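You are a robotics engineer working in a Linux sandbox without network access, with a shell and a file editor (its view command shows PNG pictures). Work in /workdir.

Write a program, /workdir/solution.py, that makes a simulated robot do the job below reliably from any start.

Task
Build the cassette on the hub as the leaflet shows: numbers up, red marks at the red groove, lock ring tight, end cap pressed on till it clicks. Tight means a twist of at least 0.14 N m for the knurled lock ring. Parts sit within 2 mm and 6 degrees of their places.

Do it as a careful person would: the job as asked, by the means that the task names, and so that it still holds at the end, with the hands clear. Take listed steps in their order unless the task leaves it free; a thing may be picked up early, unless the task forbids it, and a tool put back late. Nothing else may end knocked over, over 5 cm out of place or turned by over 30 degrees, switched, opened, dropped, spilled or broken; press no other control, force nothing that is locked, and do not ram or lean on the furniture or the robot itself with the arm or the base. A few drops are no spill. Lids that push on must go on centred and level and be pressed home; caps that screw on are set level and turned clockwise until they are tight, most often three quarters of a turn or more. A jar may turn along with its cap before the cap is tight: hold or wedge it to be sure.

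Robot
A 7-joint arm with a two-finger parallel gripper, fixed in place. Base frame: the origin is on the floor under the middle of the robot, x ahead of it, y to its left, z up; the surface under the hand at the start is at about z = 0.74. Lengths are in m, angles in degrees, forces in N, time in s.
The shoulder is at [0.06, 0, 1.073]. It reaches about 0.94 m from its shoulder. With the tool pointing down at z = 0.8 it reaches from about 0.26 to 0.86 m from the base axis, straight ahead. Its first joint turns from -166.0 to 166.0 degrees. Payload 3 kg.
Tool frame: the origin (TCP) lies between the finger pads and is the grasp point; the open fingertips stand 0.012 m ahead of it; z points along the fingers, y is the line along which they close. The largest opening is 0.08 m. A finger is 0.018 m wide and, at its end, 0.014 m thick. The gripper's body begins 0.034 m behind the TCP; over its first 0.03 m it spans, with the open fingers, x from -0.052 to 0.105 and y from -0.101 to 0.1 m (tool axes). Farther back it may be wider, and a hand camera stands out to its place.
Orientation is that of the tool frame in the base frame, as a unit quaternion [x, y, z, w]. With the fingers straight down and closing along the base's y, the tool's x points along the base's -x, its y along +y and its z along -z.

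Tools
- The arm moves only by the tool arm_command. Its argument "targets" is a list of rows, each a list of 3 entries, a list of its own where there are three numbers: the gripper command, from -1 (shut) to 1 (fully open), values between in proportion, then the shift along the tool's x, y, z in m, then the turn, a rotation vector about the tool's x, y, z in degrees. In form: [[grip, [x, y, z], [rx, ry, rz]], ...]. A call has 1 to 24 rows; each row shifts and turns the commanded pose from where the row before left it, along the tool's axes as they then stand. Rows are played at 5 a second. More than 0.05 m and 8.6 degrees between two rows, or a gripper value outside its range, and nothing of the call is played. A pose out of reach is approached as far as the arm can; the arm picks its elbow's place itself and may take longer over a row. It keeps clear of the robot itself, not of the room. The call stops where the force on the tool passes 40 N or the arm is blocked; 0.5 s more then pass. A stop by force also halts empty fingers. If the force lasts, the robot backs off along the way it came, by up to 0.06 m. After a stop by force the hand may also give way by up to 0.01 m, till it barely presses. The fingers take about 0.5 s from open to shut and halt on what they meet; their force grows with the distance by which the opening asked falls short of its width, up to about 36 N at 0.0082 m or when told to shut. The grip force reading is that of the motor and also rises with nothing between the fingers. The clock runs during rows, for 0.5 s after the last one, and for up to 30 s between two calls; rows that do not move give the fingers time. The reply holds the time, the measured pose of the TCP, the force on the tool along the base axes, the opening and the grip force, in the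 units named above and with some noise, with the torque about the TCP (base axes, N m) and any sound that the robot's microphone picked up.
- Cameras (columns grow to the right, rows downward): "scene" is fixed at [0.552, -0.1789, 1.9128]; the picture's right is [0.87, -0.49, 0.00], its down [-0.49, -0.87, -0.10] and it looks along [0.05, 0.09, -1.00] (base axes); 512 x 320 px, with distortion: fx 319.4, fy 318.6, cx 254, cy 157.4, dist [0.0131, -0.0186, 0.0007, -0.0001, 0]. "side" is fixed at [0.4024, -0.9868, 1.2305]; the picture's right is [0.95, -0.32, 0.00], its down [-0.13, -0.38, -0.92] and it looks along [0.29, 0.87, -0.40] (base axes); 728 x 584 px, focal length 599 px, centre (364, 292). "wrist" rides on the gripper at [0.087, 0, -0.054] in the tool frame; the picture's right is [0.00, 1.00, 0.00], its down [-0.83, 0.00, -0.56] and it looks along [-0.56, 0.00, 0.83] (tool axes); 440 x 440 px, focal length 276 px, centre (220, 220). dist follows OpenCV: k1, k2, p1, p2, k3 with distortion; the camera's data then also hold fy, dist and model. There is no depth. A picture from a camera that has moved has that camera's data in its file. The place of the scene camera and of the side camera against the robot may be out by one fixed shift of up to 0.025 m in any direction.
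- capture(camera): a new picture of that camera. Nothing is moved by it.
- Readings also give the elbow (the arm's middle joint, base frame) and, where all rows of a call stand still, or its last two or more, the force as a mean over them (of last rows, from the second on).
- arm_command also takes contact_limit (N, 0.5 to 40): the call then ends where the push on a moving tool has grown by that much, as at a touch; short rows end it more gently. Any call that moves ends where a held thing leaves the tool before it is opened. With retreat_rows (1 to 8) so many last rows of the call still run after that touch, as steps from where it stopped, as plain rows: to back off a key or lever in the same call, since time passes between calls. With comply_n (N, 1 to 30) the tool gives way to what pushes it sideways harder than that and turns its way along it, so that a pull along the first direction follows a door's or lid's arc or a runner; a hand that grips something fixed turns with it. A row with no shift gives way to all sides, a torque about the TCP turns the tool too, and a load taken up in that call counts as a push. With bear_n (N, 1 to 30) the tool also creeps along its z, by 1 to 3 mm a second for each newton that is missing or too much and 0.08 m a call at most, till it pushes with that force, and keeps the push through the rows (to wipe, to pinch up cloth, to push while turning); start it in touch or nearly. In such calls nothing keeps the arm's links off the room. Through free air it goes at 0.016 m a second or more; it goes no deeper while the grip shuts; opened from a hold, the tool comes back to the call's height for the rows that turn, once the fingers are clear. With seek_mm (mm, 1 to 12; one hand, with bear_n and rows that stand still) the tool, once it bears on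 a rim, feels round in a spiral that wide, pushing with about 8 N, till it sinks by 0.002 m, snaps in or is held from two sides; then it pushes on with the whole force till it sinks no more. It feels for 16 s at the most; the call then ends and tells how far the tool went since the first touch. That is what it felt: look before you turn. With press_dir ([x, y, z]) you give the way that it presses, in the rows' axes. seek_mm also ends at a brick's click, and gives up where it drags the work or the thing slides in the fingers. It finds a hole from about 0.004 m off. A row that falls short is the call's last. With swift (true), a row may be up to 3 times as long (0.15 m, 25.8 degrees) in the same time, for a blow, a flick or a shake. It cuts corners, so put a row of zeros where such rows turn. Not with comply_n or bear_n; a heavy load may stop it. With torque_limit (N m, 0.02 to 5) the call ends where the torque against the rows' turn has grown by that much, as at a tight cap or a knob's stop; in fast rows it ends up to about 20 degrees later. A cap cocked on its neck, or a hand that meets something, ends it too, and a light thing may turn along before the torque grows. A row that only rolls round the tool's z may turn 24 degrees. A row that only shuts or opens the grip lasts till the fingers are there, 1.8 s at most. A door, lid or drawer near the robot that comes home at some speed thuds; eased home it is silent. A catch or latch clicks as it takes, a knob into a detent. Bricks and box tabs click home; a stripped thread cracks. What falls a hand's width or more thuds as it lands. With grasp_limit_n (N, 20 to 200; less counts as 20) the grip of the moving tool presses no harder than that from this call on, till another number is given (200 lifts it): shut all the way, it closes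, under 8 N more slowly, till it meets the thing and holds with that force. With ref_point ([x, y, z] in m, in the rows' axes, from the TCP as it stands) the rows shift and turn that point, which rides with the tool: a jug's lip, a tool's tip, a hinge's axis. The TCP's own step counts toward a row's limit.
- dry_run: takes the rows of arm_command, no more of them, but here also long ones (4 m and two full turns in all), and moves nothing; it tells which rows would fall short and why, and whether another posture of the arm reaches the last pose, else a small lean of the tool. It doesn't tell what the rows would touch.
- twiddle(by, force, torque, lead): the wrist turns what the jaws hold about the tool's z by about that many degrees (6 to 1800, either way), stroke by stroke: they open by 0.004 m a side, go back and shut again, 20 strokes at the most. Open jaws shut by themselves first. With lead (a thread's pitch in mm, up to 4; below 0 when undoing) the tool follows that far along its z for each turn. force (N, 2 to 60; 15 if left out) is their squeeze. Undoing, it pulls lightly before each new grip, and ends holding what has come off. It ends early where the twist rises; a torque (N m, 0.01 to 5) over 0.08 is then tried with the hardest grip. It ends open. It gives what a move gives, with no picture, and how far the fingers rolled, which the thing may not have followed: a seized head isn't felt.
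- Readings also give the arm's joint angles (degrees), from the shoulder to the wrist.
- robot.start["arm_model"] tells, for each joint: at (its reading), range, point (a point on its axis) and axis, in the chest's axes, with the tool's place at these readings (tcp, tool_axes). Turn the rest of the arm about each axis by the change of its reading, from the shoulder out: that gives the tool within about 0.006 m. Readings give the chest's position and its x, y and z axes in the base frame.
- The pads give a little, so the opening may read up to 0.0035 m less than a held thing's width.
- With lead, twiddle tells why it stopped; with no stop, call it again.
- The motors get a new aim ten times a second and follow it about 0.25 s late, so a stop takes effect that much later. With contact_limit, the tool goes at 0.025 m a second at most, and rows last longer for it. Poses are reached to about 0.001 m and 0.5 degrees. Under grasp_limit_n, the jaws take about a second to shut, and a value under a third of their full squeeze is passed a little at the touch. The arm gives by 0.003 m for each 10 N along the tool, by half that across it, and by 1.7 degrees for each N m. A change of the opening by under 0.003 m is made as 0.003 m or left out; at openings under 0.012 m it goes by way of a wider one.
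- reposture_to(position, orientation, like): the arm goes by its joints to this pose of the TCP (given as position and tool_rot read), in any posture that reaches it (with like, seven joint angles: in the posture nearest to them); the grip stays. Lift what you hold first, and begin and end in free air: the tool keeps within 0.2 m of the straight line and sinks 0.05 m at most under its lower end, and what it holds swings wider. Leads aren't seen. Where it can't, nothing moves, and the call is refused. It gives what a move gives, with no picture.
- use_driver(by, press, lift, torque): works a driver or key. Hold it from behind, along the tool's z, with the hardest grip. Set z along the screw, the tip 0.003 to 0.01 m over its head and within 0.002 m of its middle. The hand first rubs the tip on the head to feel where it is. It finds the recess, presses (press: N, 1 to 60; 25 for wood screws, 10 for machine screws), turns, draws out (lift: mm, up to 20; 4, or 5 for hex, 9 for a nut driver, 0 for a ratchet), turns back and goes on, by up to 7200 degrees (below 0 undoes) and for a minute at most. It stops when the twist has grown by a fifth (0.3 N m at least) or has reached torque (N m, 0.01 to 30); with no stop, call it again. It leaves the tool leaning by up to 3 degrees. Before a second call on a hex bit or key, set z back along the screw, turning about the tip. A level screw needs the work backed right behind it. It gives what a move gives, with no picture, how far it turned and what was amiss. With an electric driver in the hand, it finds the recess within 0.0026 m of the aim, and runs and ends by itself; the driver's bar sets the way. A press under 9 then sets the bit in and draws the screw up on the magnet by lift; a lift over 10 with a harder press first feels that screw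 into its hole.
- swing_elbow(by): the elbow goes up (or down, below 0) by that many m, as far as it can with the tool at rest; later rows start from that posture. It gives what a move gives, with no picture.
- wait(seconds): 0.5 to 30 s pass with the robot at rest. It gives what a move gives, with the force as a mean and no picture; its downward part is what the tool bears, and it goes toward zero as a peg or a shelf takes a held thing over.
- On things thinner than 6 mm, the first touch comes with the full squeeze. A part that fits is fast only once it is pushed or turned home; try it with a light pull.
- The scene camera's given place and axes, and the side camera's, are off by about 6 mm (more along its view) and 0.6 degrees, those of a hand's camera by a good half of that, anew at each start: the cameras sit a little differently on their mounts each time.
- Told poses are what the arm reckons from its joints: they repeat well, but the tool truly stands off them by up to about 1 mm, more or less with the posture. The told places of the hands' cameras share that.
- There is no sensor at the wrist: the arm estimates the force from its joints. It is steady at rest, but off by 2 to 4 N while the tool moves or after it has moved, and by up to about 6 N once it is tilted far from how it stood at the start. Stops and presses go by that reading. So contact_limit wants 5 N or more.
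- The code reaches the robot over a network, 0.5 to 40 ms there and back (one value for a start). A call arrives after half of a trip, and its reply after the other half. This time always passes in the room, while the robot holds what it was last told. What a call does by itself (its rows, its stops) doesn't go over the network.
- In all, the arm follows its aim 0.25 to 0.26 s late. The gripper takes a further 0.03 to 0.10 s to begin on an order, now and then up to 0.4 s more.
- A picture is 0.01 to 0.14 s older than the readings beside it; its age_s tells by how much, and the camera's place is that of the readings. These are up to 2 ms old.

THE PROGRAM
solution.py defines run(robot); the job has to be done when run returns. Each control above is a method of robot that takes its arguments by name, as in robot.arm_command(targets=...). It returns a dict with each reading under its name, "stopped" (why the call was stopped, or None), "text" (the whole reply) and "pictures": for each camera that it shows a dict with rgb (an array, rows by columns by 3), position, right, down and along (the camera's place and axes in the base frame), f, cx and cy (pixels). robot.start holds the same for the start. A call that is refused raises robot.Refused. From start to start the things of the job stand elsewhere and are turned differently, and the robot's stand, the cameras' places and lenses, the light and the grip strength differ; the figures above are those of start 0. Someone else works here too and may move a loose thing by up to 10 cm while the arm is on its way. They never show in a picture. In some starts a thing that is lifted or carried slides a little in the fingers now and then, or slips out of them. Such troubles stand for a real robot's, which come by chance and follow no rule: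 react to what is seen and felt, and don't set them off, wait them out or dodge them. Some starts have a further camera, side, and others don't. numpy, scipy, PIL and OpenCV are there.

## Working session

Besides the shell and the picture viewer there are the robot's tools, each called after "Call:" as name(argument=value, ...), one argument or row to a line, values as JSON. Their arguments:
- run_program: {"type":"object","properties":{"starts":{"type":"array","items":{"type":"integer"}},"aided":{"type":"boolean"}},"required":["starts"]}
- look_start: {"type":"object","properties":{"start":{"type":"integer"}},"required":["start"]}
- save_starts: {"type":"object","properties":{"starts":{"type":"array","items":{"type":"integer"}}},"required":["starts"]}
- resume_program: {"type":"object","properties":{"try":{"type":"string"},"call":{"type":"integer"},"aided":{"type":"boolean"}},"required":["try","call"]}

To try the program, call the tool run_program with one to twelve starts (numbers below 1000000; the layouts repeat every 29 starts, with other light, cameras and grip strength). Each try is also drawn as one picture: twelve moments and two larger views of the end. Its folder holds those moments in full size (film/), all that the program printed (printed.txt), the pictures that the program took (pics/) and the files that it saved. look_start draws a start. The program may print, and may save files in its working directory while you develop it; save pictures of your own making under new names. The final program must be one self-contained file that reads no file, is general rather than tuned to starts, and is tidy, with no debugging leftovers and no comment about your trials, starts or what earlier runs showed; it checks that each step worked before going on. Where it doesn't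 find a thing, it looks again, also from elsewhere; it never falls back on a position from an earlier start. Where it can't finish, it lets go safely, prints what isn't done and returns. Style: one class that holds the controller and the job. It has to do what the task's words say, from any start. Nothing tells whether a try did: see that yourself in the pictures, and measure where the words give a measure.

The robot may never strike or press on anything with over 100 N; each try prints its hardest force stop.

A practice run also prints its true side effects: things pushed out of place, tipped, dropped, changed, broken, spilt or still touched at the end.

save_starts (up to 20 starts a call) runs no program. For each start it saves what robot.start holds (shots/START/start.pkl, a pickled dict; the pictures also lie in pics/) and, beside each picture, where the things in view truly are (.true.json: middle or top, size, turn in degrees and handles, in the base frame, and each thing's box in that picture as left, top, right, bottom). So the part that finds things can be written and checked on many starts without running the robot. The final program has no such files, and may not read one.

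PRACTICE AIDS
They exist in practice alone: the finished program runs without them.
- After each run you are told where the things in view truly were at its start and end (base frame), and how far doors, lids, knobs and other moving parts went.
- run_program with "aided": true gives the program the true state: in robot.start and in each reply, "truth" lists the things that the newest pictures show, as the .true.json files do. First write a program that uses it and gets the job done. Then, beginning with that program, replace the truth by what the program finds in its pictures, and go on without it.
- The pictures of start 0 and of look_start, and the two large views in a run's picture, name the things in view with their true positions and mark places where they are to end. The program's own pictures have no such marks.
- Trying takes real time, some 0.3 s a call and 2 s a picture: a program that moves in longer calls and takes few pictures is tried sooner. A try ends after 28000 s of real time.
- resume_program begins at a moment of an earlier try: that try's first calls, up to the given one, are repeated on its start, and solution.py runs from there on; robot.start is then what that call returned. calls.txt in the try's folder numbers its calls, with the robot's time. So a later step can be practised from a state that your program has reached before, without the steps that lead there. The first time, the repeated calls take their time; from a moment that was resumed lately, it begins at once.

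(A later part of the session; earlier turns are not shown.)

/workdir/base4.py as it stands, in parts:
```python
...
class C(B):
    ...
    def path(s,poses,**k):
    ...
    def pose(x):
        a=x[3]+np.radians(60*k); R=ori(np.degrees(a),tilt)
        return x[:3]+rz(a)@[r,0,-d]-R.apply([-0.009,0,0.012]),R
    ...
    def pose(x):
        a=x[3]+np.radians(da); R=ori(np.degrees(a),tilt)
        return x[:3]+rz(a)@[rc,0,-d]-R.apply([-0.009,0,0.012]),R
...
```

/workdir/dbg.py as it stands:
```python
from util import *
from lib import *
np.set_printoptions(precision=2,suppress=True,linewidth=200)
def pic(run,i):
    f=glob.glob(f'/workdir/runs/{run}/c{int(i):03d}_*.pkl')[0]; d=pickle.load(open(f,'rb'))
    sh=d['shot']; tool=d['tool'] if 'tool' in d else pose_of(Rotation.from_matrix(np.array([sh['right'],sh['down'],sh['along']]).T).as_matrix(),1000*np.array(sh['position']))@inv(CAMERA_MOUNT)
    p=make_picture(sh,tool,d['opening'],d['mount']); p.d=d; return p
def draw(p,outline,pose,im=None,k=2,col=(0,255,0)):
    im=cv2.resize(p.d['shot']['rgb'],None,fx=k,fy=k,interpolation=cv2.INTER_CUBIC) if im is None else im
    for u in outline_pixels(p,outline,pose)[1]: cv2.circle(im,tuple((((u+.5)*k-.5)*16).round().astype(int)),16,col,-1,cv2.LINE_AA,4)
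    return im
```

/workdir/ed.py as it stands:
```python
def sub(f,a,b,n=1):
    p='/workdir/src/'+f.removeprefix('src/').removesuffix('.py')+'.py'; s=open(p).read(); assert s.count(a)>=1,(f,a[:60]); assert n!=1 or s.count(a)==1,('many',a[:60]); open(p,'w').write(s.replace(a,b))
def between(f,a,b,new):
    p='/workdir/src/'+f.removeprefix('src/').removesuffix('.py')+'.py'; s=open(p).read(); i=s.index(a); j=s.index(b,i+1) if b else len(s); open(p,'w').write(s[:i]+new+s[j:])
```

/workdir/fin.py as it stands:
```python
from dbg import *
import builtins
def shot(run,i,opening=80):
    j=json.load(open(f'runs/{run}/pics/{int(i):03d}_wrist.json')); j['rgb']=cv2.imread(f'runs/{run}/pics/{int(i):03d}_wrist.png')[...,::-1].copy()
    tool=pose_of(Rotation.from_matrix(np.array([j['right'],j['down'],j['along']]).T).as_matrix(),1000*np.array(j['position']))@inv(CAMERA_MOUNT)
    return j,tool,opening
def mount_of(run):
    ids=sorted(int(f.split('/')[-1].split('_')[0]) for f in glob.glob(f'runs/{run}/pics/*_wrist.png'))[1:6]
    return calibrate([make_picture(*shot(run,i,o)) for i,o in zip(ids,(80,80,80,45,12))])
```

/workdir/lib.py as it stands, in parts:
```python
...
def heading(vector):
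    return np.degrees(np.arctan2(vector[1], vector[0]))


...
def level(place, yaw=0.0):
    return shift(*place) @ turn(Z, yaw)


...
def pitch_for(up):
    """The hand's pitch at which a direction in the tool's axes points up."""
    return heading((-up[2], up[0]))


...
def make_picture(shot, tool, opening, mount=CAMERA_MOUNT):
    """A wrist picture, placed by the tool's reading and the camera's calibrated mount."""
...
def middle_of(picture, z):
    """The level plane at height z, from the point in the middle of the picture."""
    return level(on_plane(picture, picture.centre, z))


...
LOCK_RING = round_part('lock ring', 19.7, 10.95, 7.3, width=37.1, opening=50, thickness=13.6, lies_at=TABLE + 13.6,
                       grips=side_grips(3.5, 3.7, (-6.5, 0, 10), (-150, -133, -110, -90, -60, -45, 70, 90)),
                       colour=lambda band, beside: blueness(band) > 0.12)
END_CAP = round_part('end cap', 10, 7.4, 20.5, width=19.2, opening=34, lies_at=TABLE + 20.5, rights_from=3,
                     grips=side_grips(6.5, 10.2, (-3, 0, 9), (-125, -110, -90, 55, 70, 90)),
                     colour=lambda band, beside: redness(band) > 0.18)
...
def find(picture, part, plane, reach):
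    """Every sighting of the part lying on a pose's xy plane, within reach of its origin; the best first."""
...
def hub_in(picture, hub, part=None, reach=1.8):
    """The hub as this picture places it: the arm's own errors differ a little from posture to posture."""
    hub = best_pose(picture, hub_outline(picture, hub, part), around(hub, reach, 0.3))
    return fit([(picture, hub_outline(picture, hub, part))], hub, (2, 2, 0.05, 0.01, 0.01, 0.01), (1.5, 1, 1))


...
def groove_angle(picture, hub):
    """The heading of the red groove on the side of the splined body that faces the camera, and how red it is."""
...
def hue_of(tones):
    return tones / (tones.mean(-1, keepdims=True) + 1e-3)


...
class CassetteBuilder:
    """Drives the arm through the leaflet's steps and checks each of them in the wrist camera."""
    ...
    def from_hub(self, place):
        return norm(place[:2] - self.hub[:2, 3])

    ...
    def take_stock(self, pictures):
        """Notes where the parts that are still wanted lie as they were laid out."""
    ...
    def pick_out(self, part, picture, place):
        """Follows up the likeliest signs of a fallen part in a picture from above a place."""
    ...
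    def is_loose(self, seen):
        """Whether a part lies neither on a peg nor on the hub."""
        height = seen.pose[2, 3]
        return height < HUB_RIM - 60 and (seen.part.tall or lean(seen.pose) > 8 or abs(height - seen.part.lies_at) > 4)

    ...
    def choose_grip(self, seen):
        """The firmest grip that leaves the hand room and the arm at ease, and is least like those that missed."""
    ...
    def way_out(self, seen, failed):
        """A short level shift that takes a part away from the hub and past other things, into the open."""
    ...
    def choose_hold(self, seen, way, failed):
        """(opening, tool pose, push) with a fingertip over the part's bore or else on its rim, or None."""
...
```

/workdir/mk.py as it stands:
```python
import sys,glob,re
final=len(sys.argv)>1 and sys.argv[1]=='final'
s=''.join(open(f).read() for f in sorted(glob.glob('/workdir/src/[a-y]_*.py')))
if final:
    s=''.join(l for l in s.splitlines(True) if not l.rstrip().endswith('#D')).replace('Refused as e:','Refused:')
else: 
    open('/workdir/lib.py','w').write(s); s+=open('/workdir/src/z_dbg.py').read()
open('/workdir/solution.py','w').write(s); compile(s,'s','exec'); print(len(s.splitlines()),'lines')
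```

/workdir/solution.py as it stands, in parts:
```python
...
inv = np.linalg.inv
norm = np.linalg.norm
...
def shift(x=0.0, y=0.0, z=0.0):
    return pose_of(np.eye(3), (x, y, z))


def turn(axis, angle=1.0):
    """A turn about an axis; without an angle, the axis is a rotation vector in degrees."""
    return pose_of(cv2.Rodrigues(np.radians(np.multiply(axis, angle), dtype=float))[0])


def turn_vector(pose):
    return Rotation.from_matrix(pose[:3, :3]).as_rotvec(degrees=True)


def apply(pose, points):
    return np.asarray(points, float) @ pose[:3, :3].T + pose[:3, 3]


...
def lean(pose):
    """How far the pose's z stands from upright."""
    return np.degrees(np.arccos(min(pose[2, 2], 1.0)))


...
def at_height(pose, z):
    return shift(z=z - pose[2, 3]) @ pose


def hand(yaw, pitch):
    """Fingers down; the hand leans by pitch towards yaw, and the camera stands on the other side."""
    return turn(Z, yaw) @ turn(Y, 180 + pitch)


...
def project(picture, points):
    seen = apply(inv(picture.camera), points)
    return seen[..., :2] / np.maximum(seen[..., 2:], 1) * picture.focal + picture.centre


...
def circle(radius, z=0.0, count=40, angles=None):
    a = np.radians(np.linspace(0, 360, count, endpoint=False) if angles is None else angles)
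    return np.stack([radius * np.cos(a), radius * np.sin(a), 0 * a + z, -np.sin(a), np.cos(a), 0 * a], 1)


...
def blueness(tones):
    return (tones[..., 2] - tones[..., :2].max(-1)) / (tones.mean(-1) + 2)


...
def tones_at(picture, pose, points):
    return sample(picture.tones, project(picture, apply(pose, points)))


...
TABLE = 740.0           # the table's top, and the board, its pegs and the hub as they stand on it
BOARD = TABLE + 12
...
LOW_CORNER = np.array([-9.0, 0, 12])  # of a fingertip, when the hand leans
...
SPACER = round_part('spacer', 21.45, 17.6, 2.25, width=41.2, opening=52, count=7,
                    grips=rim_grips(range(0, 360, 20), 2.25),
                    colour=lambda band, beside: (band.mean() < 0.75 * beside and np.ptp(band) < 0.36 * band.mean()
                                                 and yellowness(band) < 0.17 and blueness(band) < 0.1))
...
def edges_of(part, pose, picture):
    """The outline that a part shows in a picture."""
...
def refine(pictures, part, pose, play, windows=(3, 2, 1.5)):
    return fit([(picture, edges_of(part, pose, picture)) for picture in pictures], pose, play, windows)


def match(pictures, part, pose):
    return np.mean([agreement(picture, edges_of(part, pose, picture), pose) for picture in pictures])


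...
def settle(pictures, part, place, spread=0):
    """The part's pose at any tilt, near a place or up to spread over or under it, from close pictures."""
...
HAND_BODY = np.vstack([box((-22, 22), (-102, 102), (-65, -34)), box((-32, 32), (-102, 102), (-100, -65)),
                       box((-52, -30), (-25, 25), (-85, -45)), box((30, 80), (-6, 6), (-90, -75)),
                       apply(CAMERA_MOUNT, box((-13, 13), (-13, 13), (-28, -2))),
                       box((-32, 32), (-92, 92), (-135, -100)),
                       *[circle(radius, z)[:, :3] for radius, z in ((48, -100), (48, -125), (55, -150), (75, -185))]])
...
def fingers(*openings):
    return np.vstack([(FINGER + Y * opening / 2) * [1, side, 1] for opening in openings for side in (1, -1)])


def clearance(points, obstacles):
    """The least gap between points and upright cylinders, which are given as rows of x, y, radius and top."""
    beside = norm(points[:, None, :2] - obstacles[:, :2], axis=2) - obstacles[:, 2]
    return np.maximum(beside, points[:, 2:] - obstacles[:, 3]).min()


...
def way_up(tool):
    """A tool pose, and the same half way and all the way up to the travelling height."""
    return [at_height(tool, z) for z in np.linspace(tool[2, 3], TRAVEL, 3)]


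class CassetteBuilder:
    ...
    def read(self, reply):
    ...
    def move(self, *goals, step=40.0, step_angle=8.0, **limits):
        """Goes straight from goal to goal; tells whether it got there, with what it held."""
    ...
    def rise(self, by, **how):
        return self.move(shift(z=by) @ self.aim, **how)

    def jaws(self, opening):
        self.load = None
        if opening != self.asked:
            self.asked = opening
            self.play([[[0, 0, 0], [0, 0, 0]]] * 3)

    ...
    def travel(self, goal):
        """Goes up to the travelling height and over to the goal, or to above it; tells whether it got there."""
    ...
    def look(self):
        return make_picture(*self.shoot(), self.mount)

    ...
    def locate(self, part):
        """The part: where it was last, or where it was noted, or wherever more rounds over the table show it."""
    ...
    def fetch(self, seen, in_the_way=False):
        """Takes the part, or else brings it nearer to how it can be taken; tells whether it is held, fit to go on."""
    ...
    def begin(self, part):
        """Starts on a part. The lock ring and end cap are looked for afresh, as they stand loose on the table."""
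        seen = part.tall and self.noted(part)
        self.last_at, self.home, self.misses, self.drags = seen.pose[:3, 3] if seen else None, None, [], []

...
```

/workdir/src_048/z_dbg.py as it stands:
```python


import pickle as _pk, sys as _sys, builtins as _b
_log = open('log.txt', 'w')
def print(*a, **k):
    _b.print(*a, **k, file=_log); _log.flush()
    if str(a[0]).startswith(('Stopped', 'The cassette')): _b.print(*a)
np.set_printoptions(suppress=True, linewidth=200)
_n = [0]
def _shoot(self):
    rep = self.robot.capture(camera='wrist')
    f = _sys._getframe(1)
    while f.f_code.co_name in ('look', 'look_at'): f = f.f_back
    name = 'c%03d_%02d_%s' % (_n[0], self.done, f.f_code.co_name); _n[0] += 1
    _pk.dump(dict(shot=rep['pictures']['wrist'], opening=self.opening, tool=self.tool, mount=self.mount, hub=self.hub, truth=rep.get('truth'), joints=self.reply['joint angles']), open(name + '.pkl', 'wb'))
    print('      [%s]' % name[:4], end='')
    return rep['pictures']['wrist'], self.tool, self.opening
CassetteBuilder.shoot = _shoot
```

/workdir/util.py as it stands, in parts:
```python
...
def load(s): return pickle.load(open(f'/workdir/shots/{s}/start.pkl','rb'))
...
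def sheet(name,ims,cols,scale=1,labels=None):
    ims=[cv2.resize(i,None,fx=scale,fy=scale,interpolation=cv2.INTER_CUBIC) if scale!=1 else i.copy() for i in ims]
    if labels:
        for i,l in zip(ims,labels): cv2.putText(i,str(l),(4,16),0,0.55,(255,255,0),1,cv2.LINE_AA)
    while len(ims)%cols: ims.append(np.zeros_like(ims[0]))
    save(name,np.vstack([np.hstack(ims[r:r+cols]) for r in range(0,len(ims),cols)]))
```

View /workdir/tmp/v.png

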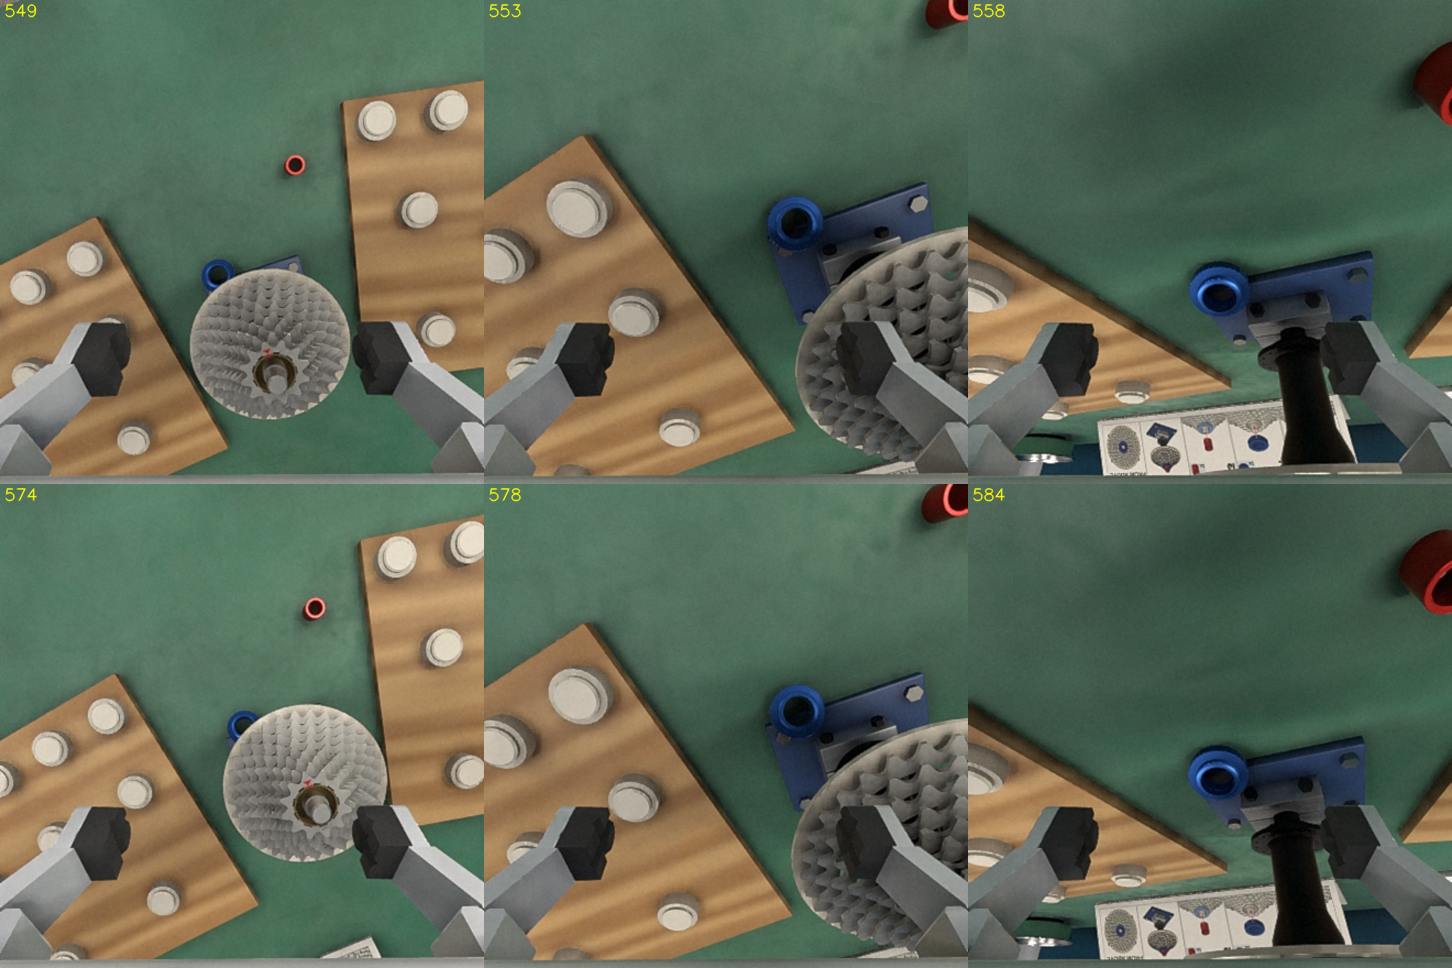

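```bash
cd /workdir && python3 mk.py >/dev/null && cp final_054.py solution.py && sed -n 1,73p src/f_arm.py && grep -n "HUB_BULK" -A3 src/*.py | head -20; cat > t171.py <<'E'
from fin import *
import lib
run='054_start171'
m,sc=mount_of(run)
P=lambda i,o=80: make_picture(*shot(run,i,o),m)
ids=sorted(int(f.split('/')[-1].split('_')[0]) for f in glob.glob(f'runs/{run}/pics/*_wrist.png'))[1:]
class R: start=load(171%29)
b=CassetteBuilder(R); b.mount=m
hs=[hub_in(P(i),level((600,-150,889.5)),reach=6) for i in ids[5:9]]
b.hub=level(np.mean([h[:3,3] for h in hs],0),groove_angle(P(ids[8]),hs[3])[0]); print(b.hub[:3,3],heading(b.hub[:3,0]))
ps=[P(i) for i in ids[:3]]
b.table_hue=np.median([hue_of(p.tones[:300]) for p in ps],(0,1,2)); b.take_stock(ps); b.done=18
b.sightings=[s for s in b.sightings if s.part is END_CAP]
cap=find(P(549),END_CAP,middle_of(P(549),END_CAP.lies_at),300); print([c.pose[:3,3] for c in cap]); b.sightings=cap[:1]
def seen_at(a,c,d):
    it=iter([P(c),P(d)]); b.look_at=lambda *x,**k: next(it)
    return b.pick_out(LOCK_RING,P(a),np.array([560,-180,750.]))
S=[seen_at(*t) for t in ((549,553,558),(574,578,584),(588,592,597))]
pickle.dump((S,b.hub,b.pegs,b.sightings,b.table_hue),open('tmp/s171.pkl','wb')) if 0 else None
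if __name__=='__main__':
  for s in S:
    print(s.pose[:3,3],s.pose[:3,2],'from hub',b.from_hub(s.pose[:3,3]),'loose',b.is_loose(s))
    print(b.choose_grip(s)); w=b.way_out(s,[]); h=b.choose_hold(s,w,[]); print(w,h and (h[0],h[2],h[1][:3,3],heading(-h[1][:3,0]),pitch_for(h[1][2,:3])))
E
python3 t171.py
```

```text
# ---------------------------------------------------------------- the arm's reach and the hand's bulk

def box(xs, ys, zs):
    axes = [np.linspace(low, high, int((high - low) / 14) + 2) for low, high in (xs, ys, zs)]
    return np.stack(np.meshgrid(*axes), -1).reshape(-1, 3)


HAND_BODY = np.vstack([box((-22, 22), (-102, 102), (-65, -34)), box((-32, 32), (-102, 102), (-100, -65)),
                       box((-52, -30), (-25, 25), (-85, -45)), box((30, 80), (-6, 6), (-90, -75)),
                       apply(CAMERA_MOUNT, box((-13, 13), (-13, 13), (-28, -2))),
                       box((-32, 32), (-92, 92), (-135, -100)),
                       *[circle(radius, z)[:, :3] for radius, z in ((48, -100), (48, -125), (55, -150), (75, -185))]])
FOREARM = np.vstack([circle(46, z, 12)[:, :3] - X * back for z in range(-55, 126, 20) for back in (0, 45, 90)])
FINGER = np.vstack([box((-9, 9), (0, 14), (-5, 12)), FINGER_BLOCKS[1]])
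HUB_BULK = [(36, -115), (28, -40), (16.4, 0), (9.7, 2.6), (7.5, 15)]  # cylinders: radius, and top over the rim


def fingers(*openings):
    return np.vstack([(FINGER + Y * opening / 2) * [1, side, 1] for opening in openings for side in (1, -1)])


def clearance(points, obstacles):
    """The least gap between points and upright cylinders, which are given as rows of x, y, radius and top."""
    beside = norm(points[:, None, :2] - obstacles[:, :2], axis=2) - obstacles[:, 2]
    return np.maximum(beside, points[:, 2:] - obstacles[:, 3]).min()


def forward(arm, joints):
    """The tool's pose at these joint angles, with each joint's axis and a point on it."""
    pose, axes, points = np.eye(4), [], []
    for axis, point, change in zip(arm.axes, arm.points, joints - arm.at):
        axes.append(pose[:3, :3] @ axis)
        points.append(apply(pose, point))
        joint = turn(axis, change)
        joint[:3, 3] = point - joint[:3, :3] @ point
        pose = pose @ joint
    return pose @ arm.tool, np.array(axes), np.array(points)


def forearm(arm, joints):
    """Points on the wrist's end of the forearm, which bulges along the sixth joint's axis."""
    _, axes, points = forward(arm, joints)
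    return apply(pose_of(np.transpose([axes[4], np.cross(axes[5], axes[4]), axes[5]]), points[4]), FOREARM)


def posture(arm, tool):
    """(strain, joint angles) of the easiest elbow-up posture for a tool pose; the strain is infinite out of reach."""
    azimuth = heading(tool[:3, 3] - arm.points[0])
    roll = azimuth - heading(-tool[:3, 0])
    low, high = arm.range.T
    best = np.inf, None
    for twist, bend in ((0, 50), (0, -20), (70, 25), (-70, 25)):
        joints = np.array([azimuth, 30, 0, 105, twist, bend, roll - 0.8 * twist])
        for _ in range(30):
            now, axes, points = forward(arm, joints)
            error = np.r_[(tool - now)[:3, 3] / 1000, np.radians(turn_vector(tool @ inv(now)))]
            if norm(error) < 3e-4:
                break
            jacobian = np.vstack([np.cross(axes, (now[:3, 3] - points) / 1000).T, axes.T])
            jacobian[:, 2] = 0
            step = np.degrees(jacobian.T @ np.linalg.solve(jacobian @ jacobian.T + 1e-4 * np.eye(6), error))
            joints = joints + step * min(1, 20 / abs(step).max())
        else:
            continue
        joints = wrap(joints - (low + high) / 2) + (low + high) / 2
        room = np.minimum(joints - low, high - joints)
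        room[3] = min(room[3], joints[3] - 25)
        strain = (np.maximum(0, 1 - np.r_[room / 30, abs(joints[5]) / 25]) ** 2).sum() + 0.2 * (joints[4] / 90) ** 2
        if room.min() > 3 and strain < best[0]:
            best = strain, joints
    return best
src/f_arm.py:17:HUB_BULK = [(36, -115), (28, -40), (16.4, 0), (9.7, 2.6), (7.5, 15)]  # cylinders: radius, and top over the rim
src/f_arm.py-18-
src/f_arm.py-19-
src/f_arm.py-20-def fingers(*openings):
--
src/g_job.py:188:        on_hub = HUB_BULK + [(part.radius, top) for part, top in self.steps[:self.done]]
src/g_job.py-189-        return np.array([(*self.hub[:2, 3], radius, self.hub[2, 3] + top) for radius, top in on_hub]
src/g_job.py-190-                        + [(*seen.pose[:2, 3], seen.part.radius, seen.pose[2, 3]) for seen in self.sightings]
src/g_job.py-191-                        + [(*peg, radius, top) for peg in pegs for radius, top in ((21, ON_PEG - 2), (16, ON_PEG))])
[ 598.7 -151.3  889.5] -179.48933886923066
  stock [('spo', 708, 200, 0.94), ('23T', 543, 47, 0.81), ('14T', 512, 158, 0.76), ('29T', 688, 36, 0.74), ('18T', 571, 255, 0.73), ('32T', 710, -355, 0.72), ('16T', 570, -330, 0.71), ('spa', 489, -397, 0.95), ('20T', 621, -550, 0.64), ('loc', 405, -132, 0.94), ('spa', 478, -323, 0.93), ('spa', 499, -471, 0.93), ('spa', 510, -545, 0.93), ('spa', 477, 241, 0.91), ('spa', 438, 26, 0.9), ('spa', 451, 99, 0.9), ('end', 519, -118, 0.89), ('26T', 746, -507, 0.58), ('12T', 591, -443, 0.57), ('gol', 595, 139, 0.81), ('spa', 635, -192, 0.67)]
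[array([453.57, -68.42, 761.15])]
    hunches [(546, -189, 754, 0.75)]
    INSPECT [ 546. -189.  754.] -> [ 545.6 -188.3  755.1] lean 23 sc 0.72 True
    hunches [(544, -186, 756, 0.55)]
    INSPECT [ 544. -186.  756.] -> [ 546.3 -184.9  755.1] lean 23 sc 0.74 True
    hunches [(544, -187, 756, 0.55)]
    INSPECT [ 544. -187.  756.] -> [ 546.5 -184.9  754.8] lean 24 sc 0.73 True
[ 545.6  -188.27  755.12] [-0.38  0.11  0.92] from hub 64.70333355035326 loose True
  NOGRIP lock ring 0
None
    DRAG [ 546. -188.  755.] [-42. -15.   0.] 2 cost 2.4
[-42.29 -15.39   0.  ] (60, 2.5, array([ 508.15, -172.  ,  768.96]), np.float64(-150.0), np.float64(50.275670056619326))
[ 546.3  -184.93  755.07] [-0.38  0.11  0.92] from hub 62.26550204195995 loose True
  NOGRIP lock ring 0
None
    DRAG [ 546. -185.  755.] [-39. -23.   0.] 0 cost inf
[-38.97 -22.5    0.  ] None
[ 546.51 -184.88  754.85] [-0.4   0.09  0.91] from hub 62.06417500787161 loose True
  NOGRIP lock ring 0
None
    DRAG [ 547. -185.  755.] [-44.  -8.   0.] 0 cost inf
[-44.32  -7.81   0.  ] None
```

```bash
cd /workdir && rm -rf src_054 && cp -r src src_054 && python3 - <<'E'
from ed import sub, between
sub('f_arm',"return np.maximum(beside, points[:, 2:] - obstacles[:, 3]).min()","return np.maximum(beside, points[:, 2:] - obstacles[:, 3]).min(initial=np.inf)")
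between('g_job','    def choose_hold(self, seen, way, failed):','    def begin(self, part):','''    def clearance_under_guard(self, points, obstacles):
        """As clearance, but the stack hangs over what stays well below the spoke guard."""
        guard = self.hub[2, 3] + self.steps[0][1]
        low = points[:, 2] < guard - 26
        return min(clearance(points[low], obstacles[obstacles[:, 3] < guard]), clearance(points[~low], obstacles))

    def choose_hold(self, seen, way, failed):
        """(opening, tool pose, push, aside) with a fingertip over the part's bore or else on its rim, or None.

        aside leads to where the hand can go straight up and down; it is zero unless the guard is overhead.
        """
        part, pose = seen.part, seen.pose
        obstacles = self.obstacles([peg for peg in self.pegs if norm(peg - pose[:2, 3]) > 25])
        ground = np.vstack([obstacles, [(*peg, 50, BOARD) for peg in self.pegs], (*self.hub[:2, 3], 66, BOARD),
                            (0, 0, np.inf, TABLE)])
        outward = (pose - self.hub)[:3, 3] * [1, 1, 0] / self.from_hub(pose[:3, 3])
        rim = max(apply(pose, circle(part.radius - (8 if part.teeth else 2))[:, :3]), key=self.from_hub)
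        holds = [(1.5, rim, side, 2.5) for side in (0, 1, -1)]
        if part is not END_CAP:
            holds += [(0, pose[:3, 3] + outward * (0 if part.tall else 7), side, -0.7) for side in (1, -1)]
        options = []
        for (drawback, point, side, push), yaw, pitch in product(holds, range(0, 360, 15), (-15, 15, 30, 43, 50)):
            opening = abs(side) * (76 if self.from_hub(point) < 75 else 60)
            tip = LOW_CORNER * [np.sign(pitch), 1, 1] + Y * side * (opening / 2 + 8)
            tool = shift(*point) @ hand(yaw, pitch) @ turn(X, 8 * side) @ shift(*-tip)
            body, tips = apply(tool, HAND_BODY) - 4 * Z, apply(tool, fingers(opening))
            for measure, out in ((clearance, 0), (self.clearance_under_guard, 1.5)):
                if (min(measure(tips + way * share, obstacles) for share in (0, 0.3, 0.6, out)) > -1
                        and (room := min(measure(body + way * share, ground) for share in (0, 1))) > 2
                        and clearance(np.vstack([body + 16 * Z, tips]) + way * out, obstacles) > 3 * out - 1):
                    again = sum(drag.push == push and norm(turn_vector(inv(tool) @ drag.tool)) < 70 for drag in failed)
                    cost = drawback + again + out / 2 + max(0, 1 - room / 20) ** 2
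                    options.append((cost, opening, tool, push, way * out))
                    break
        options = sorted(options, key=lambda option: option[0])[:40]
        costs = [cost + 0.7 * sum(map(self.strain, [tool, *way_up(shift(*aside) @ tool)[1:]]))
                 for cost, _, tool, _, aside in options]
        print('    DRAG', pose[:3, 3].round(), way.round(), len(options), 'cost %.1f' % min(costs, default=np.inf))  #D
        return options[np.argmin(costs)][1:] if min(costs, default=np.inf) < np.inf else None

    def drag(self, seen):
        """Draws a part that cannot be gripped a little way out; not as before if that left it where it was."""
        failed = [drag for drag in self.drags if norm(drag.start - seen.pose[:3, 3]) < 12]
        way = self.way_out(seen, failed)
        hold = self.choose_hold(seen, way, failed)
        self.drags.append(Record(start=seen.pose[:3, 3], way=way, tool=hold and hold[1], push=hold and hold[2]))
        if hold is None:
            return
        opening, tool, push, aside = hold
        over, entry = shift(z=12) @ tool, shift(*aside + 12 * Z) @ tool
        print('      tool', tool[:3, 3].round(), 'yaw %.0f pitch %.0f' % (heading(-tool[:3, 0]), pitch_for(tool[2, :3])), opening, push, aside.round())  #D
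        self.jaws(opening)
        if self.travel(entry) and self.move(entry, step=20, contact_limit=15):
            if not aside.any() or self.move(over, step=4, contact_limit=12):
                self.move(shift(z=-12) @ tool, step=1.5, contact_limit=8)
                self.look()  #D
                start = shift(z=-push) @ self.aim
                self.move(start, step=1)
                self.move(shift(*way) @ start, step=4, contact_limit=13)
                print('      dragged', (self.tool - start)[:3, 3].round(1), (start - tool)[2, 3].round(1), self.reply['ft_force'])  #D
                self.look()  #D
            if aside.any():
                self.move(at_height(self.aim, over[2, 3]), entry, step=8)
        self.rise(20, step=10)

''')
E
python3 mk.py >/dev/null; cp final_054.py solution.py; cat > t171b.py <<'E'
from t171 import *
import time
for s in S:
    t=time.time(); w=b.way_out(s,[]); h=b.choose_hold(s,w,[]); print(w,h and (h[0],h[2],h[3],h[1][:3,3],heading(-h[1][:3,0]),pitch_for(h[1][2,:3])),time.time()-t)
im=[draw(P(i),edges_of(LOCK_RING,S[1].pose,P(i)),S[1].pose,k=4) for i in (578,584)]
c=[(project(P(i),S[1].pose[:3,3])*4).astype(int) for i in (578,584)]
raw=[cv2.resize(shot(run,i)[0]['rgb'],None,fx=4,fy=4,interpolation=cv2.INTER_CUBIC) for i in (578,584)] 
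E
sed -i 's/^im=.*$//; s/^raw=.*$/raw=[cv2.resize(shot(run,i)[0]["rgb"],None,fx=4,fy=4,interpolation=cv2.INTER_CUBIC) for i in (578,584)]/' t171b.py
cat >> t171b.py <<'E'
out=[]
for i,r,cc in zip((578,584),raw,c):
    d=draw(P(i),edges_of(LOCK_RING,S[1].pose,P(i)),S[1].pose,im=r.copy(),k=4)
    out+=[x[cc[1]-200:cc[1]+200,cc[0]-200:cc[0]+200].copy() for x in (r,d)]
sheet('v',out,4,1)
E
python3 t171b.py | tail -6
```

```text
    DRAG [ 546. -188.  755.] [-42. -15.   0.] 24 cost 1.1
[-42.29 -15.39   0.  ] (76, -0.7, array([-63.43, -23.09,   0.  ]), array([ 503.49, -173.45,  773.76]), np.float64(-120.00000000000001), np.float64(50.275670056619326)) 6.535812616348267
    DRAG [ 546. -185.  755.] [-39. -23.   0.] 20 cost 1.1
[-38.97 -22.5    0.  ] (76, -0.7, array([-58.46, -33.75,   0.  ]), array([ 504.19, -170.11,  773.71]), np.float64(-120.00000000000001), np.float64(50.275670056619326)) 6.419615030288696
    DRAG [ 547. -185.  755.] [-44.  -8.   0.] 29 cost 1.1
[-44.32  -7.81   0.  ] (76, -0.7, array([-66.47, -11.72,   0.  ]), array([ 504.4 , -170.06,  773.5 ]), np.float64(-120.00000000000001), np.float64(50.275670056619326)) 7.373724937438965
```

View /workdir/tmp/v.png

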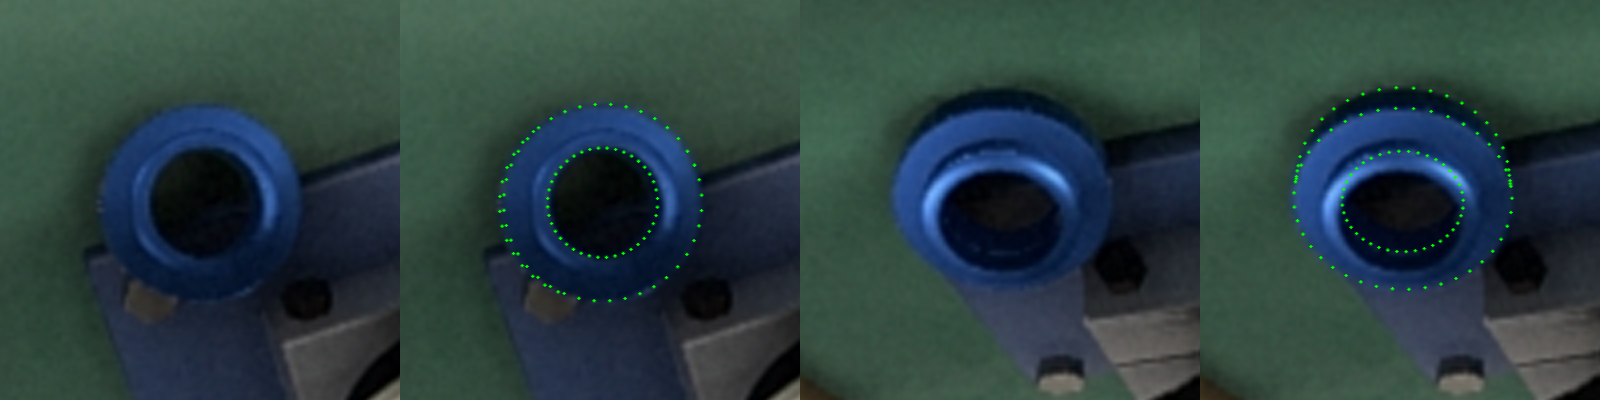

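```bash
cd /workdir && python3 - <<'E'
from ed import sub
sub('e_find','''            break
    return max(poses, key=merit)
''','''            break
    if part is LOCK_RING:  # its head looks alike from both sides
        flipped = max(poses, key=merit) @ shift(z=-part.tube[2]) @ turn(X, 180)
        poses.append(refine(pictures, part, flipped, play, windows))
    return max(poses, key=merit)
''')
E
python3 mk.py >/dev/null; cp final_054.py solution.py; python3 t171.py 2>&1 | grep -E "INSPECT|DRAG"; cat > tflip.py <<'E'
from dbg import *
import re,lib
from multiprocessing import Pool
def one(run):
    log=open(f'runs/{run}/log.txt').read(); out=[]
    for a,c,place,pos,le,sc in re.findall(r'\[c(\d+)\]\s+\[c(\d+)\]    INSPECT \[(.*?)\] -> \[(.*?)\] lean (\d+) sc ([\d.]+) True',log):
        ps=[pic(run,a),pic(run,c)]; pos=np.array(list(map(float,pos.split())))
        t=tones_at(ps[0],level(pos),circle(15)[:,:3])
        if np.median(blueness(t))<0.12: continue
        place=np.array(list(map(float,place.split())))
        calls=[]; orig=lib.refine
        def spy(*x,**k): r=orig(*x,**k); calls.append(r); return r
        lib.refine=spy; pose=lib.settle(ps,LOCK_RING,place); lib.refine=orig
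        out.append((run,a,int(le),float(sc),round(lean(pose)),round(match(ps,LOCK_RING,pose),2),round(lean(calls[-1])),round(match(ps,LOCK_RING,calls[-1]),2)))
    return out
if __name__=='__main__':
    runs=[r.split('/')[1] for r in sorted(glob.glob('runs/046_*')+glob.glob('runs/047_*')[:6])]
    R=sum(Pool(2).map(one,runs),[])
    print(len(R))
    for r in R:
        if abs(r[2]-r[4])>15: print('CHANGED',r)
    up=np.array([(r[5],r[7]) for r in R if r[4]<45 and r[6]>120]); print('upright: margin to flipped',np.sort(up[:,0]-up[:,1]).round(2)[:12],len(up))
    dn=np.array([(r[5],r[7]) for r in R if r[4]>120 and r[6]<60]); print('inverted: margin',np.sort(dn[:,0]-dn[:,1]).round(2)[:12],len(dn))
E
time python3 tflip.py
```

```text
    INSPECT [ 546. -189.  754.] -> [ 548.9 -189.3  747.9] lean 157 sc 0.75 True
    INSPECT [ 544. -186.  756.] -> [ 549.5 -185.9  747.7] lean 157 sc 0.75 True
    INSPECT [ 544. -187.  756.] -> [ 549.7 -185.7  747.8] lean 156 sc 0.76 True
    DRAG [ 549. -189.  748.] [-34. -29.   0.] 1 cost 1.6
    DRAG [ 549. -186.  748.] [-34. -29.   0.] 2 cost 1.6
    DRAG [ 550. -186.  748.] [-44.  -8.   0.] 12 cost 1.4
85
CHANGED ('047_start136', '013', 1, 0.81, 142, np.float64(0.29), 39, np.float64(0.26))
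upright: margin to flipped [0.3  0.3  0.31 0.31 0.31 0.32 0.32 0.32 0.32 0.32 0.32 0.33] 74
inverted: margin [0.   0.02 0.02 0.03 0.03 0.03 0.05 0.06 0.07 0.08] 10
real	3m2.710s
user	5m55.060s
sys	0m1.117s
```

```bash
cd /workdir && python3 - <<'E'
from ed import sub
sub('g_job','''        part, pose = seen.part, seen.pose
        obstacles = self.obstacles([peg for peg in self.pegs if norm(peg - pose[:2, 3]) > 25])
''','''        part = seen.part
        pose = shift(z=part.thickness / 2) @ seen.pose @ shift(z=-part.thickness / 2)  # whichever side is up
        obstacles = self.obstacles([peg for peg in self.pegs if norm(peg - pose[:2, 3]) > 25])
''')
sub('g_job','''        holds = [(1.5, rim, side, 2.5) for side in (0, 1, -1)]
        if part is not END_CAP:
            holds += [(0, pose[:3, 3] + outward * (0 if part.tall else 7), side, -0.7) for side in (1, -1)]
''','''        hook = pose[:3, 3] + outward * (-20 if part is END_CAP else 0 if part.tall else 7)
        holds = [(1.5, rim, side, 2.5) for side in (0, 1, -1)] + [(0, hook, side, -0.7) for side in (1, -1)]
''')
sub('g_job','''with a fingertip over the part's bore or else on its rim, or None.''','''with a fingertip in the part's bore, behind it or on its rim; or None.''')
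E
python3 mk.py >/dev/null; cp final_054.py solution.py; cat > t171c.py <<'E'
from t171 import *
import time,lib
for s in S:
    t=time.time(); w=b.way_out(s,[]); h=b.choose_hold(s,w,[]); print(w,h and (h[0],h[2],h[3],h[1][:3,3],heading(-h[1][:3,0]),pitch_for(h[1][2,:3])),time.time()-t)
lib.print=lambda *a,**k:None
for part,z in ((SPACER,2.25),(END_CAP,20.5)):
  for r,floor in ((67,TABLE),(55,TABLE+8)):
    row=[]
    for az in range(0,360,45):
        s=Record(part=part,pose=level(b.hub[:3,3]*[1,1,0]+apply(turn(Z,az),(r,0,floor+z))),picture=S[0].picture,upturned=False,score=1)
        w=b.way_out(s,[]); h=b.choose_hold(s,w,[]); row.append('-' if h is None else ('hook' if h[2]<0 else 'rim')+'*'*bool(h[3].any()))
    print(part.name,r,row,flush=True)
E
time python3 t171c.py | tail -10
```

```text
    DRAG [ 546. -189.  761.] [-34. -29.   0.] 32 cost 1.1
[-34.47 -28.93   0.  ] (76, -0.7, array([-51.71, -43.39,   0.  ]), array([ 509.49, -163.45,  779.61]), np.float64(-135.0), np.float64(50.275670056619326)) 6.336746692657471
    DRAG [ 547. -185.  761.] [-34. -29.   0.] 26 cost 1.1
[-34.47 -28.93   0.  ] (76, -0.7, array([-51.71, -43.39,   0.  ]), array([ 510.06, -160.07,  779.4 ]), np.float64(-135.0), np.float64(50.275670056619326)) 7.248551607131958
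    DRAG [ 547. -185.  761.] [-44.  -8.   0.] 39 cost 1.0
[-44.32  -7.81   0.  ] (76, -0.7, array([-66.47, -11.72,   0.  ]), array([ 504.92, -170.38,  779.51]), np.float64(-120.00000000000001), np.float64(50.275670056619326)) 8.190544605255127
spacer 67 ['hook*', 'rim', 'hook*', 'hook*', 'hook*', 'rim', '-', '-']
spacer 55 ['-', 'hook*', 'hook*', 'hook*', 'hook*', 'hook*', '-', 'hook*']
end cap 67 ['rim*', 'hook*', 'hook*', 'hook*', 'hook*', 'hook*', 'rim*', 'rim*']
end cap 55 ['rim*', 'rim*', 'rim*', 'rim*', 'rim*', 'rim*', 'rim*', 'rim*']
real	3m44.552s
user	3m43.970s
sys	0m1.121s
```

```bash
cd /workdir && cat > mkexp2.py <<'E'
import subprocess,sys,os
subprocess.run(['python3','mk.py'])
from dbg import *
if not os.path.exists('tmp/st171.pkl'):
    from t171 import b
    pickle.dump(dict(hub=b.hub.tolist(),mount=b.mount.tolist(),hue=b.table_hue.tolist(),pegs=[p.tolist() for p in b.pegs],cap=b.sightings[0].pose.tolist()),open('tmp/st171.pkl','wb'))
S=pickle.load(open('tmp/st171.pkl','rb'))
S['model']=json.loads(json.dumps(load(0)['arm_model'],default=lambda x:x.tolist()))
S['pegs']=[p for p in S['pegs'] if norm(np.array(p)-np.array(S['hub'])[:2,3])>70]
open('solution.py','a').write('''
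S = %r
def _start(robot):
    robot.start['arm_model'] = S['model']
    b = CassetteBuilder(robot)
    b.hub, b.mount, b.table_hue, b.pegs, b.done, b.rounds = np.array(S['hub']), np.array(S['mount']), np.array(S['hue']), [np.array(p) for p in S['pegs']], 18, 1
    b.sightings = [Record(part=END_CAP, pose=np.array(S['cap']), score=1, picture=None, upturned=False)]
    b.asked, b.last_at = 50, np.array([520., -150, 880])
    return b
''' % S+open(sys.argv[1]).read())
E
cat > exp2.txt <<'E'
def run(robot):
    b = _start(robot)
    try:
        for n in range(8):
            if b.fetch(b.locate(LOCK_RING)): print('The cassette test: held after', n + 1); break
    except RuntimeError as e: print('Stopped', e)
E
python3 mkexp2.py exp2.txt | tail -1
```

```text
    INSPECT [ 544. -187.  756.] -> [ 549.7 -185.7  747.8] lean 156 sc 0.76 True
```

Call:
resume_program(
  try="054_start171",
  call=499,
)

```text
start 171: the program ran to its end; ended at 1118 s after 164 calls; force stops 0; side effects: gear lock is still touched; picture: runs/055_start171/film.png
truly, at the start (base frame, m): spoke guard middle [0.709, 0.202, 0.765], turned -100.0 degrees; gold shim middle [0.596, 0.14, 0.765], turned -100.0 degrees; thirty-two tooth sprocket middle [0.712, -0.354, 0.765], turned -117.0 degrees; black spacer middle [0.438, 0.026, 0.765], turned -100.0 degrees; twenty-nine tooth sprocket middle [0.689, 0.038, 0.765], turned -50.0 degrees; black spacer middle [0.452, 0.1, 0.765], turned -100.0 degrees; twenty-six tooth sprocket middle [0.75, -0.505, 0.765], turned -62.0 degrees; black spacer middle [0.481, -0.322, 0.765], turned -82.0 degrees; twenty-three tooth sprocket middle [0.544, 0.049, 0.765], turned -125.0 degrees; black spacer middle [0.491, -0.397, 0.765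], turned -82.0 degrees; twenty tooth sprocket middle [0.624, -0.548, 0.765], turned -22.0 degrees; black spacer middle [0.502, -0.471, 0.765], turned -82.0 degrees; eighteen tooth sprocket middle [0.571, 0.257, 0.765], turned -70.0 degrees; black spacer middle [0.513, -0.545, 0.765], turned -82.0 degrees; sixteen tooth sprocket middle [0.572, -0.328, 0.765], turned -137.0 degrees; black spacer middle [0.477, 0.243, 0.765], turned -100.0 degrees
truly, at the end (base frame, m): spoke guard middle [0.6, -0.15, 0.85], turned -119.0 degrees; gold shim middle [0.599, -0.151, 0.853], turned -139.0 degrees; thirty-two tooth sprocket middle [0.6, -0.15, 0.855], turned -90.0 degrees; black spacer middle [0.6, -0.151, 0.878], turned -90.0 degrees; twenty-nine tooth sprocket middle [0.6, -0.15, 0.859], turned -90.0 degrees; black spacer middle [0.6, -0.151, 0.882], turned -110.0 degrees; twenty-six tooth sprocket middle [0.6, -0.15, 0.863], turned -90.0 degrees; black spacer middle [0.6, -0.15, 0.861], turned -29.0 degrees; twenty-three tooth sprocket middle [0.6, -0.15, 0.868], turned -90.0 degrees; black spacer middle [0.6, -0.15, 0.857], turned -27.0 degrees; twenty tooth sprocket middle [0.6, -0.15, 0.872], turned -90.0 degrees; black spacer middle [0.6, -0.15, 0.865], turned -28.0 degrees; eighteen tooth sprocket middle [0.6, -0.15, 0.876], turned -90.0 degrees; black spacer middle [0.6, -0.151, 0.87], turned -74.0 degrees; sixteen tooth sprocket middle [0.599, -0.15, 0.88], turned -90.0 degrees; black spacer middle [0.6, -0.15, 0.874], turned 162.0 degrees
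The cassette test: held after 6
```

```bash
cd /workdir; cp final_054.py solution.py; cut -c1-200 runs/055_start171/log.txt
```

```text
      [c000]    hunches [(546, -188, 754, 0.74)]
      [c001]      [c002]    INSPECT [ 546. -188.  754.] -> [ 549.6 -188.7  748. ] lean 157 sc 0.74 True
  NOGRIP lock ring 0
    DRAG [ 547. -188.  761.] [-39. -23.   0.] 35 cost 1.1
      tool [ 510. -163.  780.] yaw -135 pitch 50 76 -0.7 [-58. -34.   0.]
    STOP stopped in row 15: the force on the tool changed by as much as was asked; t [ 510.3 -163.4  774.6] [-0.2, -0.5, 1.3]
      [c003]      dragged [-39.7 -21.7   0. ] -4.4 [0.7, -0.9, -1.3]
      [c004]      [c005]    hunches [(540, -196, 755, 0.71)]
      [c006]      [c007]    INSPECT [ 540. -196.  755.] -> [ 544.1 -196.8  746.6] lean 159 sc 0.78 True
  NOGRIP lock ring 0
    DRAG [ 542. -196.  760.] [-15. -42.   0.] 27 cost 2.1
      tool [ 500. -186.  775.] yaw -135 pitch 43 60 2.5 [-0. -0.  0.]
    STOP stopped in row 15: the force on the tool changed by as much as was asked; t [ 500.1 -186.4  770. ] [0.0, -0.6, 0.3]
      [c008]      dragged [-15.4 -41.7  -0.1] -7.1 [1.4, 0.3, -2.1]
      [c009]      [c010]    hunches [(538, -191, 753, 0.78)]
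      [c011]      [c012]    INSPECT [ 538. -191.  753.] -> [ 540.5 -190.3  744.9] lean 166 sc 0.73 True
  NOGRIP lock ring 0
    DRAG [ 539. -190.  758.] [-44.   8.   0.] 40 cost 1.9
      tool [ 497. -175.  777.] yaw -120 pitch 50 76 -0.7 [-66.  12.   0.]
    STOP stopped in row 16: the force on the tool changed by as much as was asked; t [ 497.3 -176.1  771. ] [-0.4, -0.3, 1.1]
      [c013]      dragged [-44.9   8.5  -1.1] -5.2 [0.2, 0.1, -0.2]
      [c014]      [c015]    hunches [(514, -187, 751, 0.85)]
    no posture
      [c016]      [c017]    INSPECT [ 514. -187.  751.] -> [ 514.2 -186.5  740. ] lean 179 sc 0.77 True
  NOGRIP lock ring 0
    DRAG [ 514. -186.  754.] [-44.  -8.   0.] 40 cost 0.3
      tool [ 479. -175.  771.] yaw -120 pitch 50 60 -0.7 [-0. -0.  0.]
      [c018]      dragged [-42.9  -8.2   2.3] -11.2 [4.0, 0.6, 5.2]
      [c019]      [c020]    hunches [(471, -197, 751, 0.87)]
      [c021]      [c022]    INSPECT [ 471. -197.  751.] -> [ 470.4 -196.4  740.1] lean 179 sc 0.79 True
  grip lock ring cost 14.11 depth 13.7 room 9 44.6 yaw -169 pitch -133
      [c023]    spot [ 405. -188.  740.] room 118.0
      [c024]      [c025]    hover [ 471.  -196.   740.1] d [0.6 0.4 0. ] [ 0.2  0.4 -0.1] lean 179.6 sc 0.79 0.75
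    down [-0.1  0.5  0.5] F [1.8, -1.3, 1.2]
    op 38.1 24.5
      [c026]    held [-0.3  0.5  0. ] [-0.1 -0.7 -0. ] sc [0.73 0.73] op 38.1
    FLIP [ 405. -188.  801.] yaw 90 pitch 47 -57 -133 cost 2.0
      [c027]      [c028]      [c029]    hunches [(398, -207, 756, 0.89), (577, -165, 756, 0.55)]
      [c030]      [c031]    INSPECT [ 398. -207.  756.] -> [ 398.9 -207.4  752.5] lean 2 sc 0.87 True
  grip lock ring cost 0.47 depth 7.0 room 31 76.9 yaw 121 pitch -0
      [c032]      [c033]    hover [ 398.9 -207.5  753.3] d [ 0.  -0.1  0.8] [-0.1 -0.  -0.3] lean 0.4 sc 0.82 0.81
    down [-0.4  0.   0.7] F [0.7, 0.1, 1.4]
    op 38.7 26.0
      [c034]    held [ 0.3  0.  -0. ] [ 0.1 -0.5  0. ] sc [0.86 0.86] op 38.7
The cassette test: held after 6
```

```bash
cd /workdir && python3 - <<'E'
from ed import sub
sub('g_job','''        hook = pose[:3, 3] + outward * (-20 if part is END_CAP else 0 if part.tall else 7)
''','''        hook = pose[:3, 3] + (-0.45 * way if part is END_CAP else 0 if part.tall else 7 * outward)
''')
E
cat > exp2.txt <<'E'
def run(robot):
    b = _start(robot)
    b.done = 19
    b.steps[18] = b.steps[17]
    try:
        b.begin(END_CAP)
        for n in range(2):
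            b.drag(b.locate(END_CAP))
        b.locate(END_CAP)
    except RuntimeError as e: print('Stopped', e)
E
python3 mkexp2.py exp2.txt | tail -1
```

```text
1677 lines
```

Call:
resume_program(
  try="054_start171",
  call=499,
)

```text
start 171: the program ran to its end; ended at 870 s after 61 calls; force stops 0; side effects: none; picture: runs/056_start171/film.png
truly, at the start (base frame, m): spoke guard middle [0.709, 0.202, 0.765], turned -100.0 degrees; gold shim middle [0.596, 0.14, 0.765], turned -100.0 degrees; thirty-two tooth sprocket middle [0.712, -0.354, 0.765], turned -117.0 degrees; black spacer middle [0.438, 0.026, 0.765], turned -100.0 degrees; twenty-nine tooth sprocket middle [0.689, 0.038, 0.765], turned -50.0 degrees; black spacer middle [0.452, 0.1, 0.765], turned -100.0 degrees; twenty-six tooth sprocket middle [0.75, -0.505, 0.765], turned -62.0 degrees; black spacer middle [0.481, -0.322, 0.765], turned -82.0 degrees; twenty-three tooth sprocket middle [0.544, 0.049, 0.765], turned -125.0 degrees; black spacer middle [0.491, -0.397, 0.765], turned -82.0 degrees; twenty tooth sprocket middle [0.624, -0.548, 0.765], turned -22.0 degrees; black spacer middle [0.502, -0.471, 0.765], turned -82.0 degrees; eighteen tooth sprocket middle [0.571, 0.257, 0.765], turned -70.0 degrees; black spacer middle [0.513, -0.545, 0.765], turned -82.0 degrees; sixteen tooth sprocket middle [0.572, -0.328, 0.765], turned -137.0 degrees; black spacer middle [0.477, 0.243, 0.765], turned -100.0 degrees
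truly, at the end (base frame, m): spoke guard middle [0.6, -0.15, 0.85], turned -119.0 degrees; thirty-two tooth sprocket middle [0.6, -0.15, 0.855], turned -90.0 degrees; twenty-nine tooth sprocket middle [0.6, -0.15, 0.859], turned -90.0 degrees; twenty-six tooth sprocket middle [0.6, -0.15, 0.863], turned -90.0 degrees; twenty-three tooth sprocket middle [0.6, -0.15, 0.868], turned -90.0 degrees; twenty tooth sprocket middle [0.6, -0.15, 0.872], turned -90.0 degrees; eighteen tooth sprocket middle [0.6, -0.15, 0.876], turned -90.0 degrees; sixteen tooth sprocket middle [0.599, -0.15, 0.88], turned -90.0 degrees; fourteen tooth sprocket middle [0.599, -0.15, 0.884], turned -90.0 degrees; twelve tooth sprocket middle [0.599, -0.15, 0.887], turned -89.0 degrees; knurled lock ring middle [0.548, -0.187, 0.754], turned 53.0 degrees; red end cap middle [0.427, -0.064, 0.75], turned -87.0 degrees; peg board middle [0.6, 0.135, 0.754], turned -100.0 degrees; peg board middle [0.628, -0.437, 0.754], turned -82.0 degrees
```

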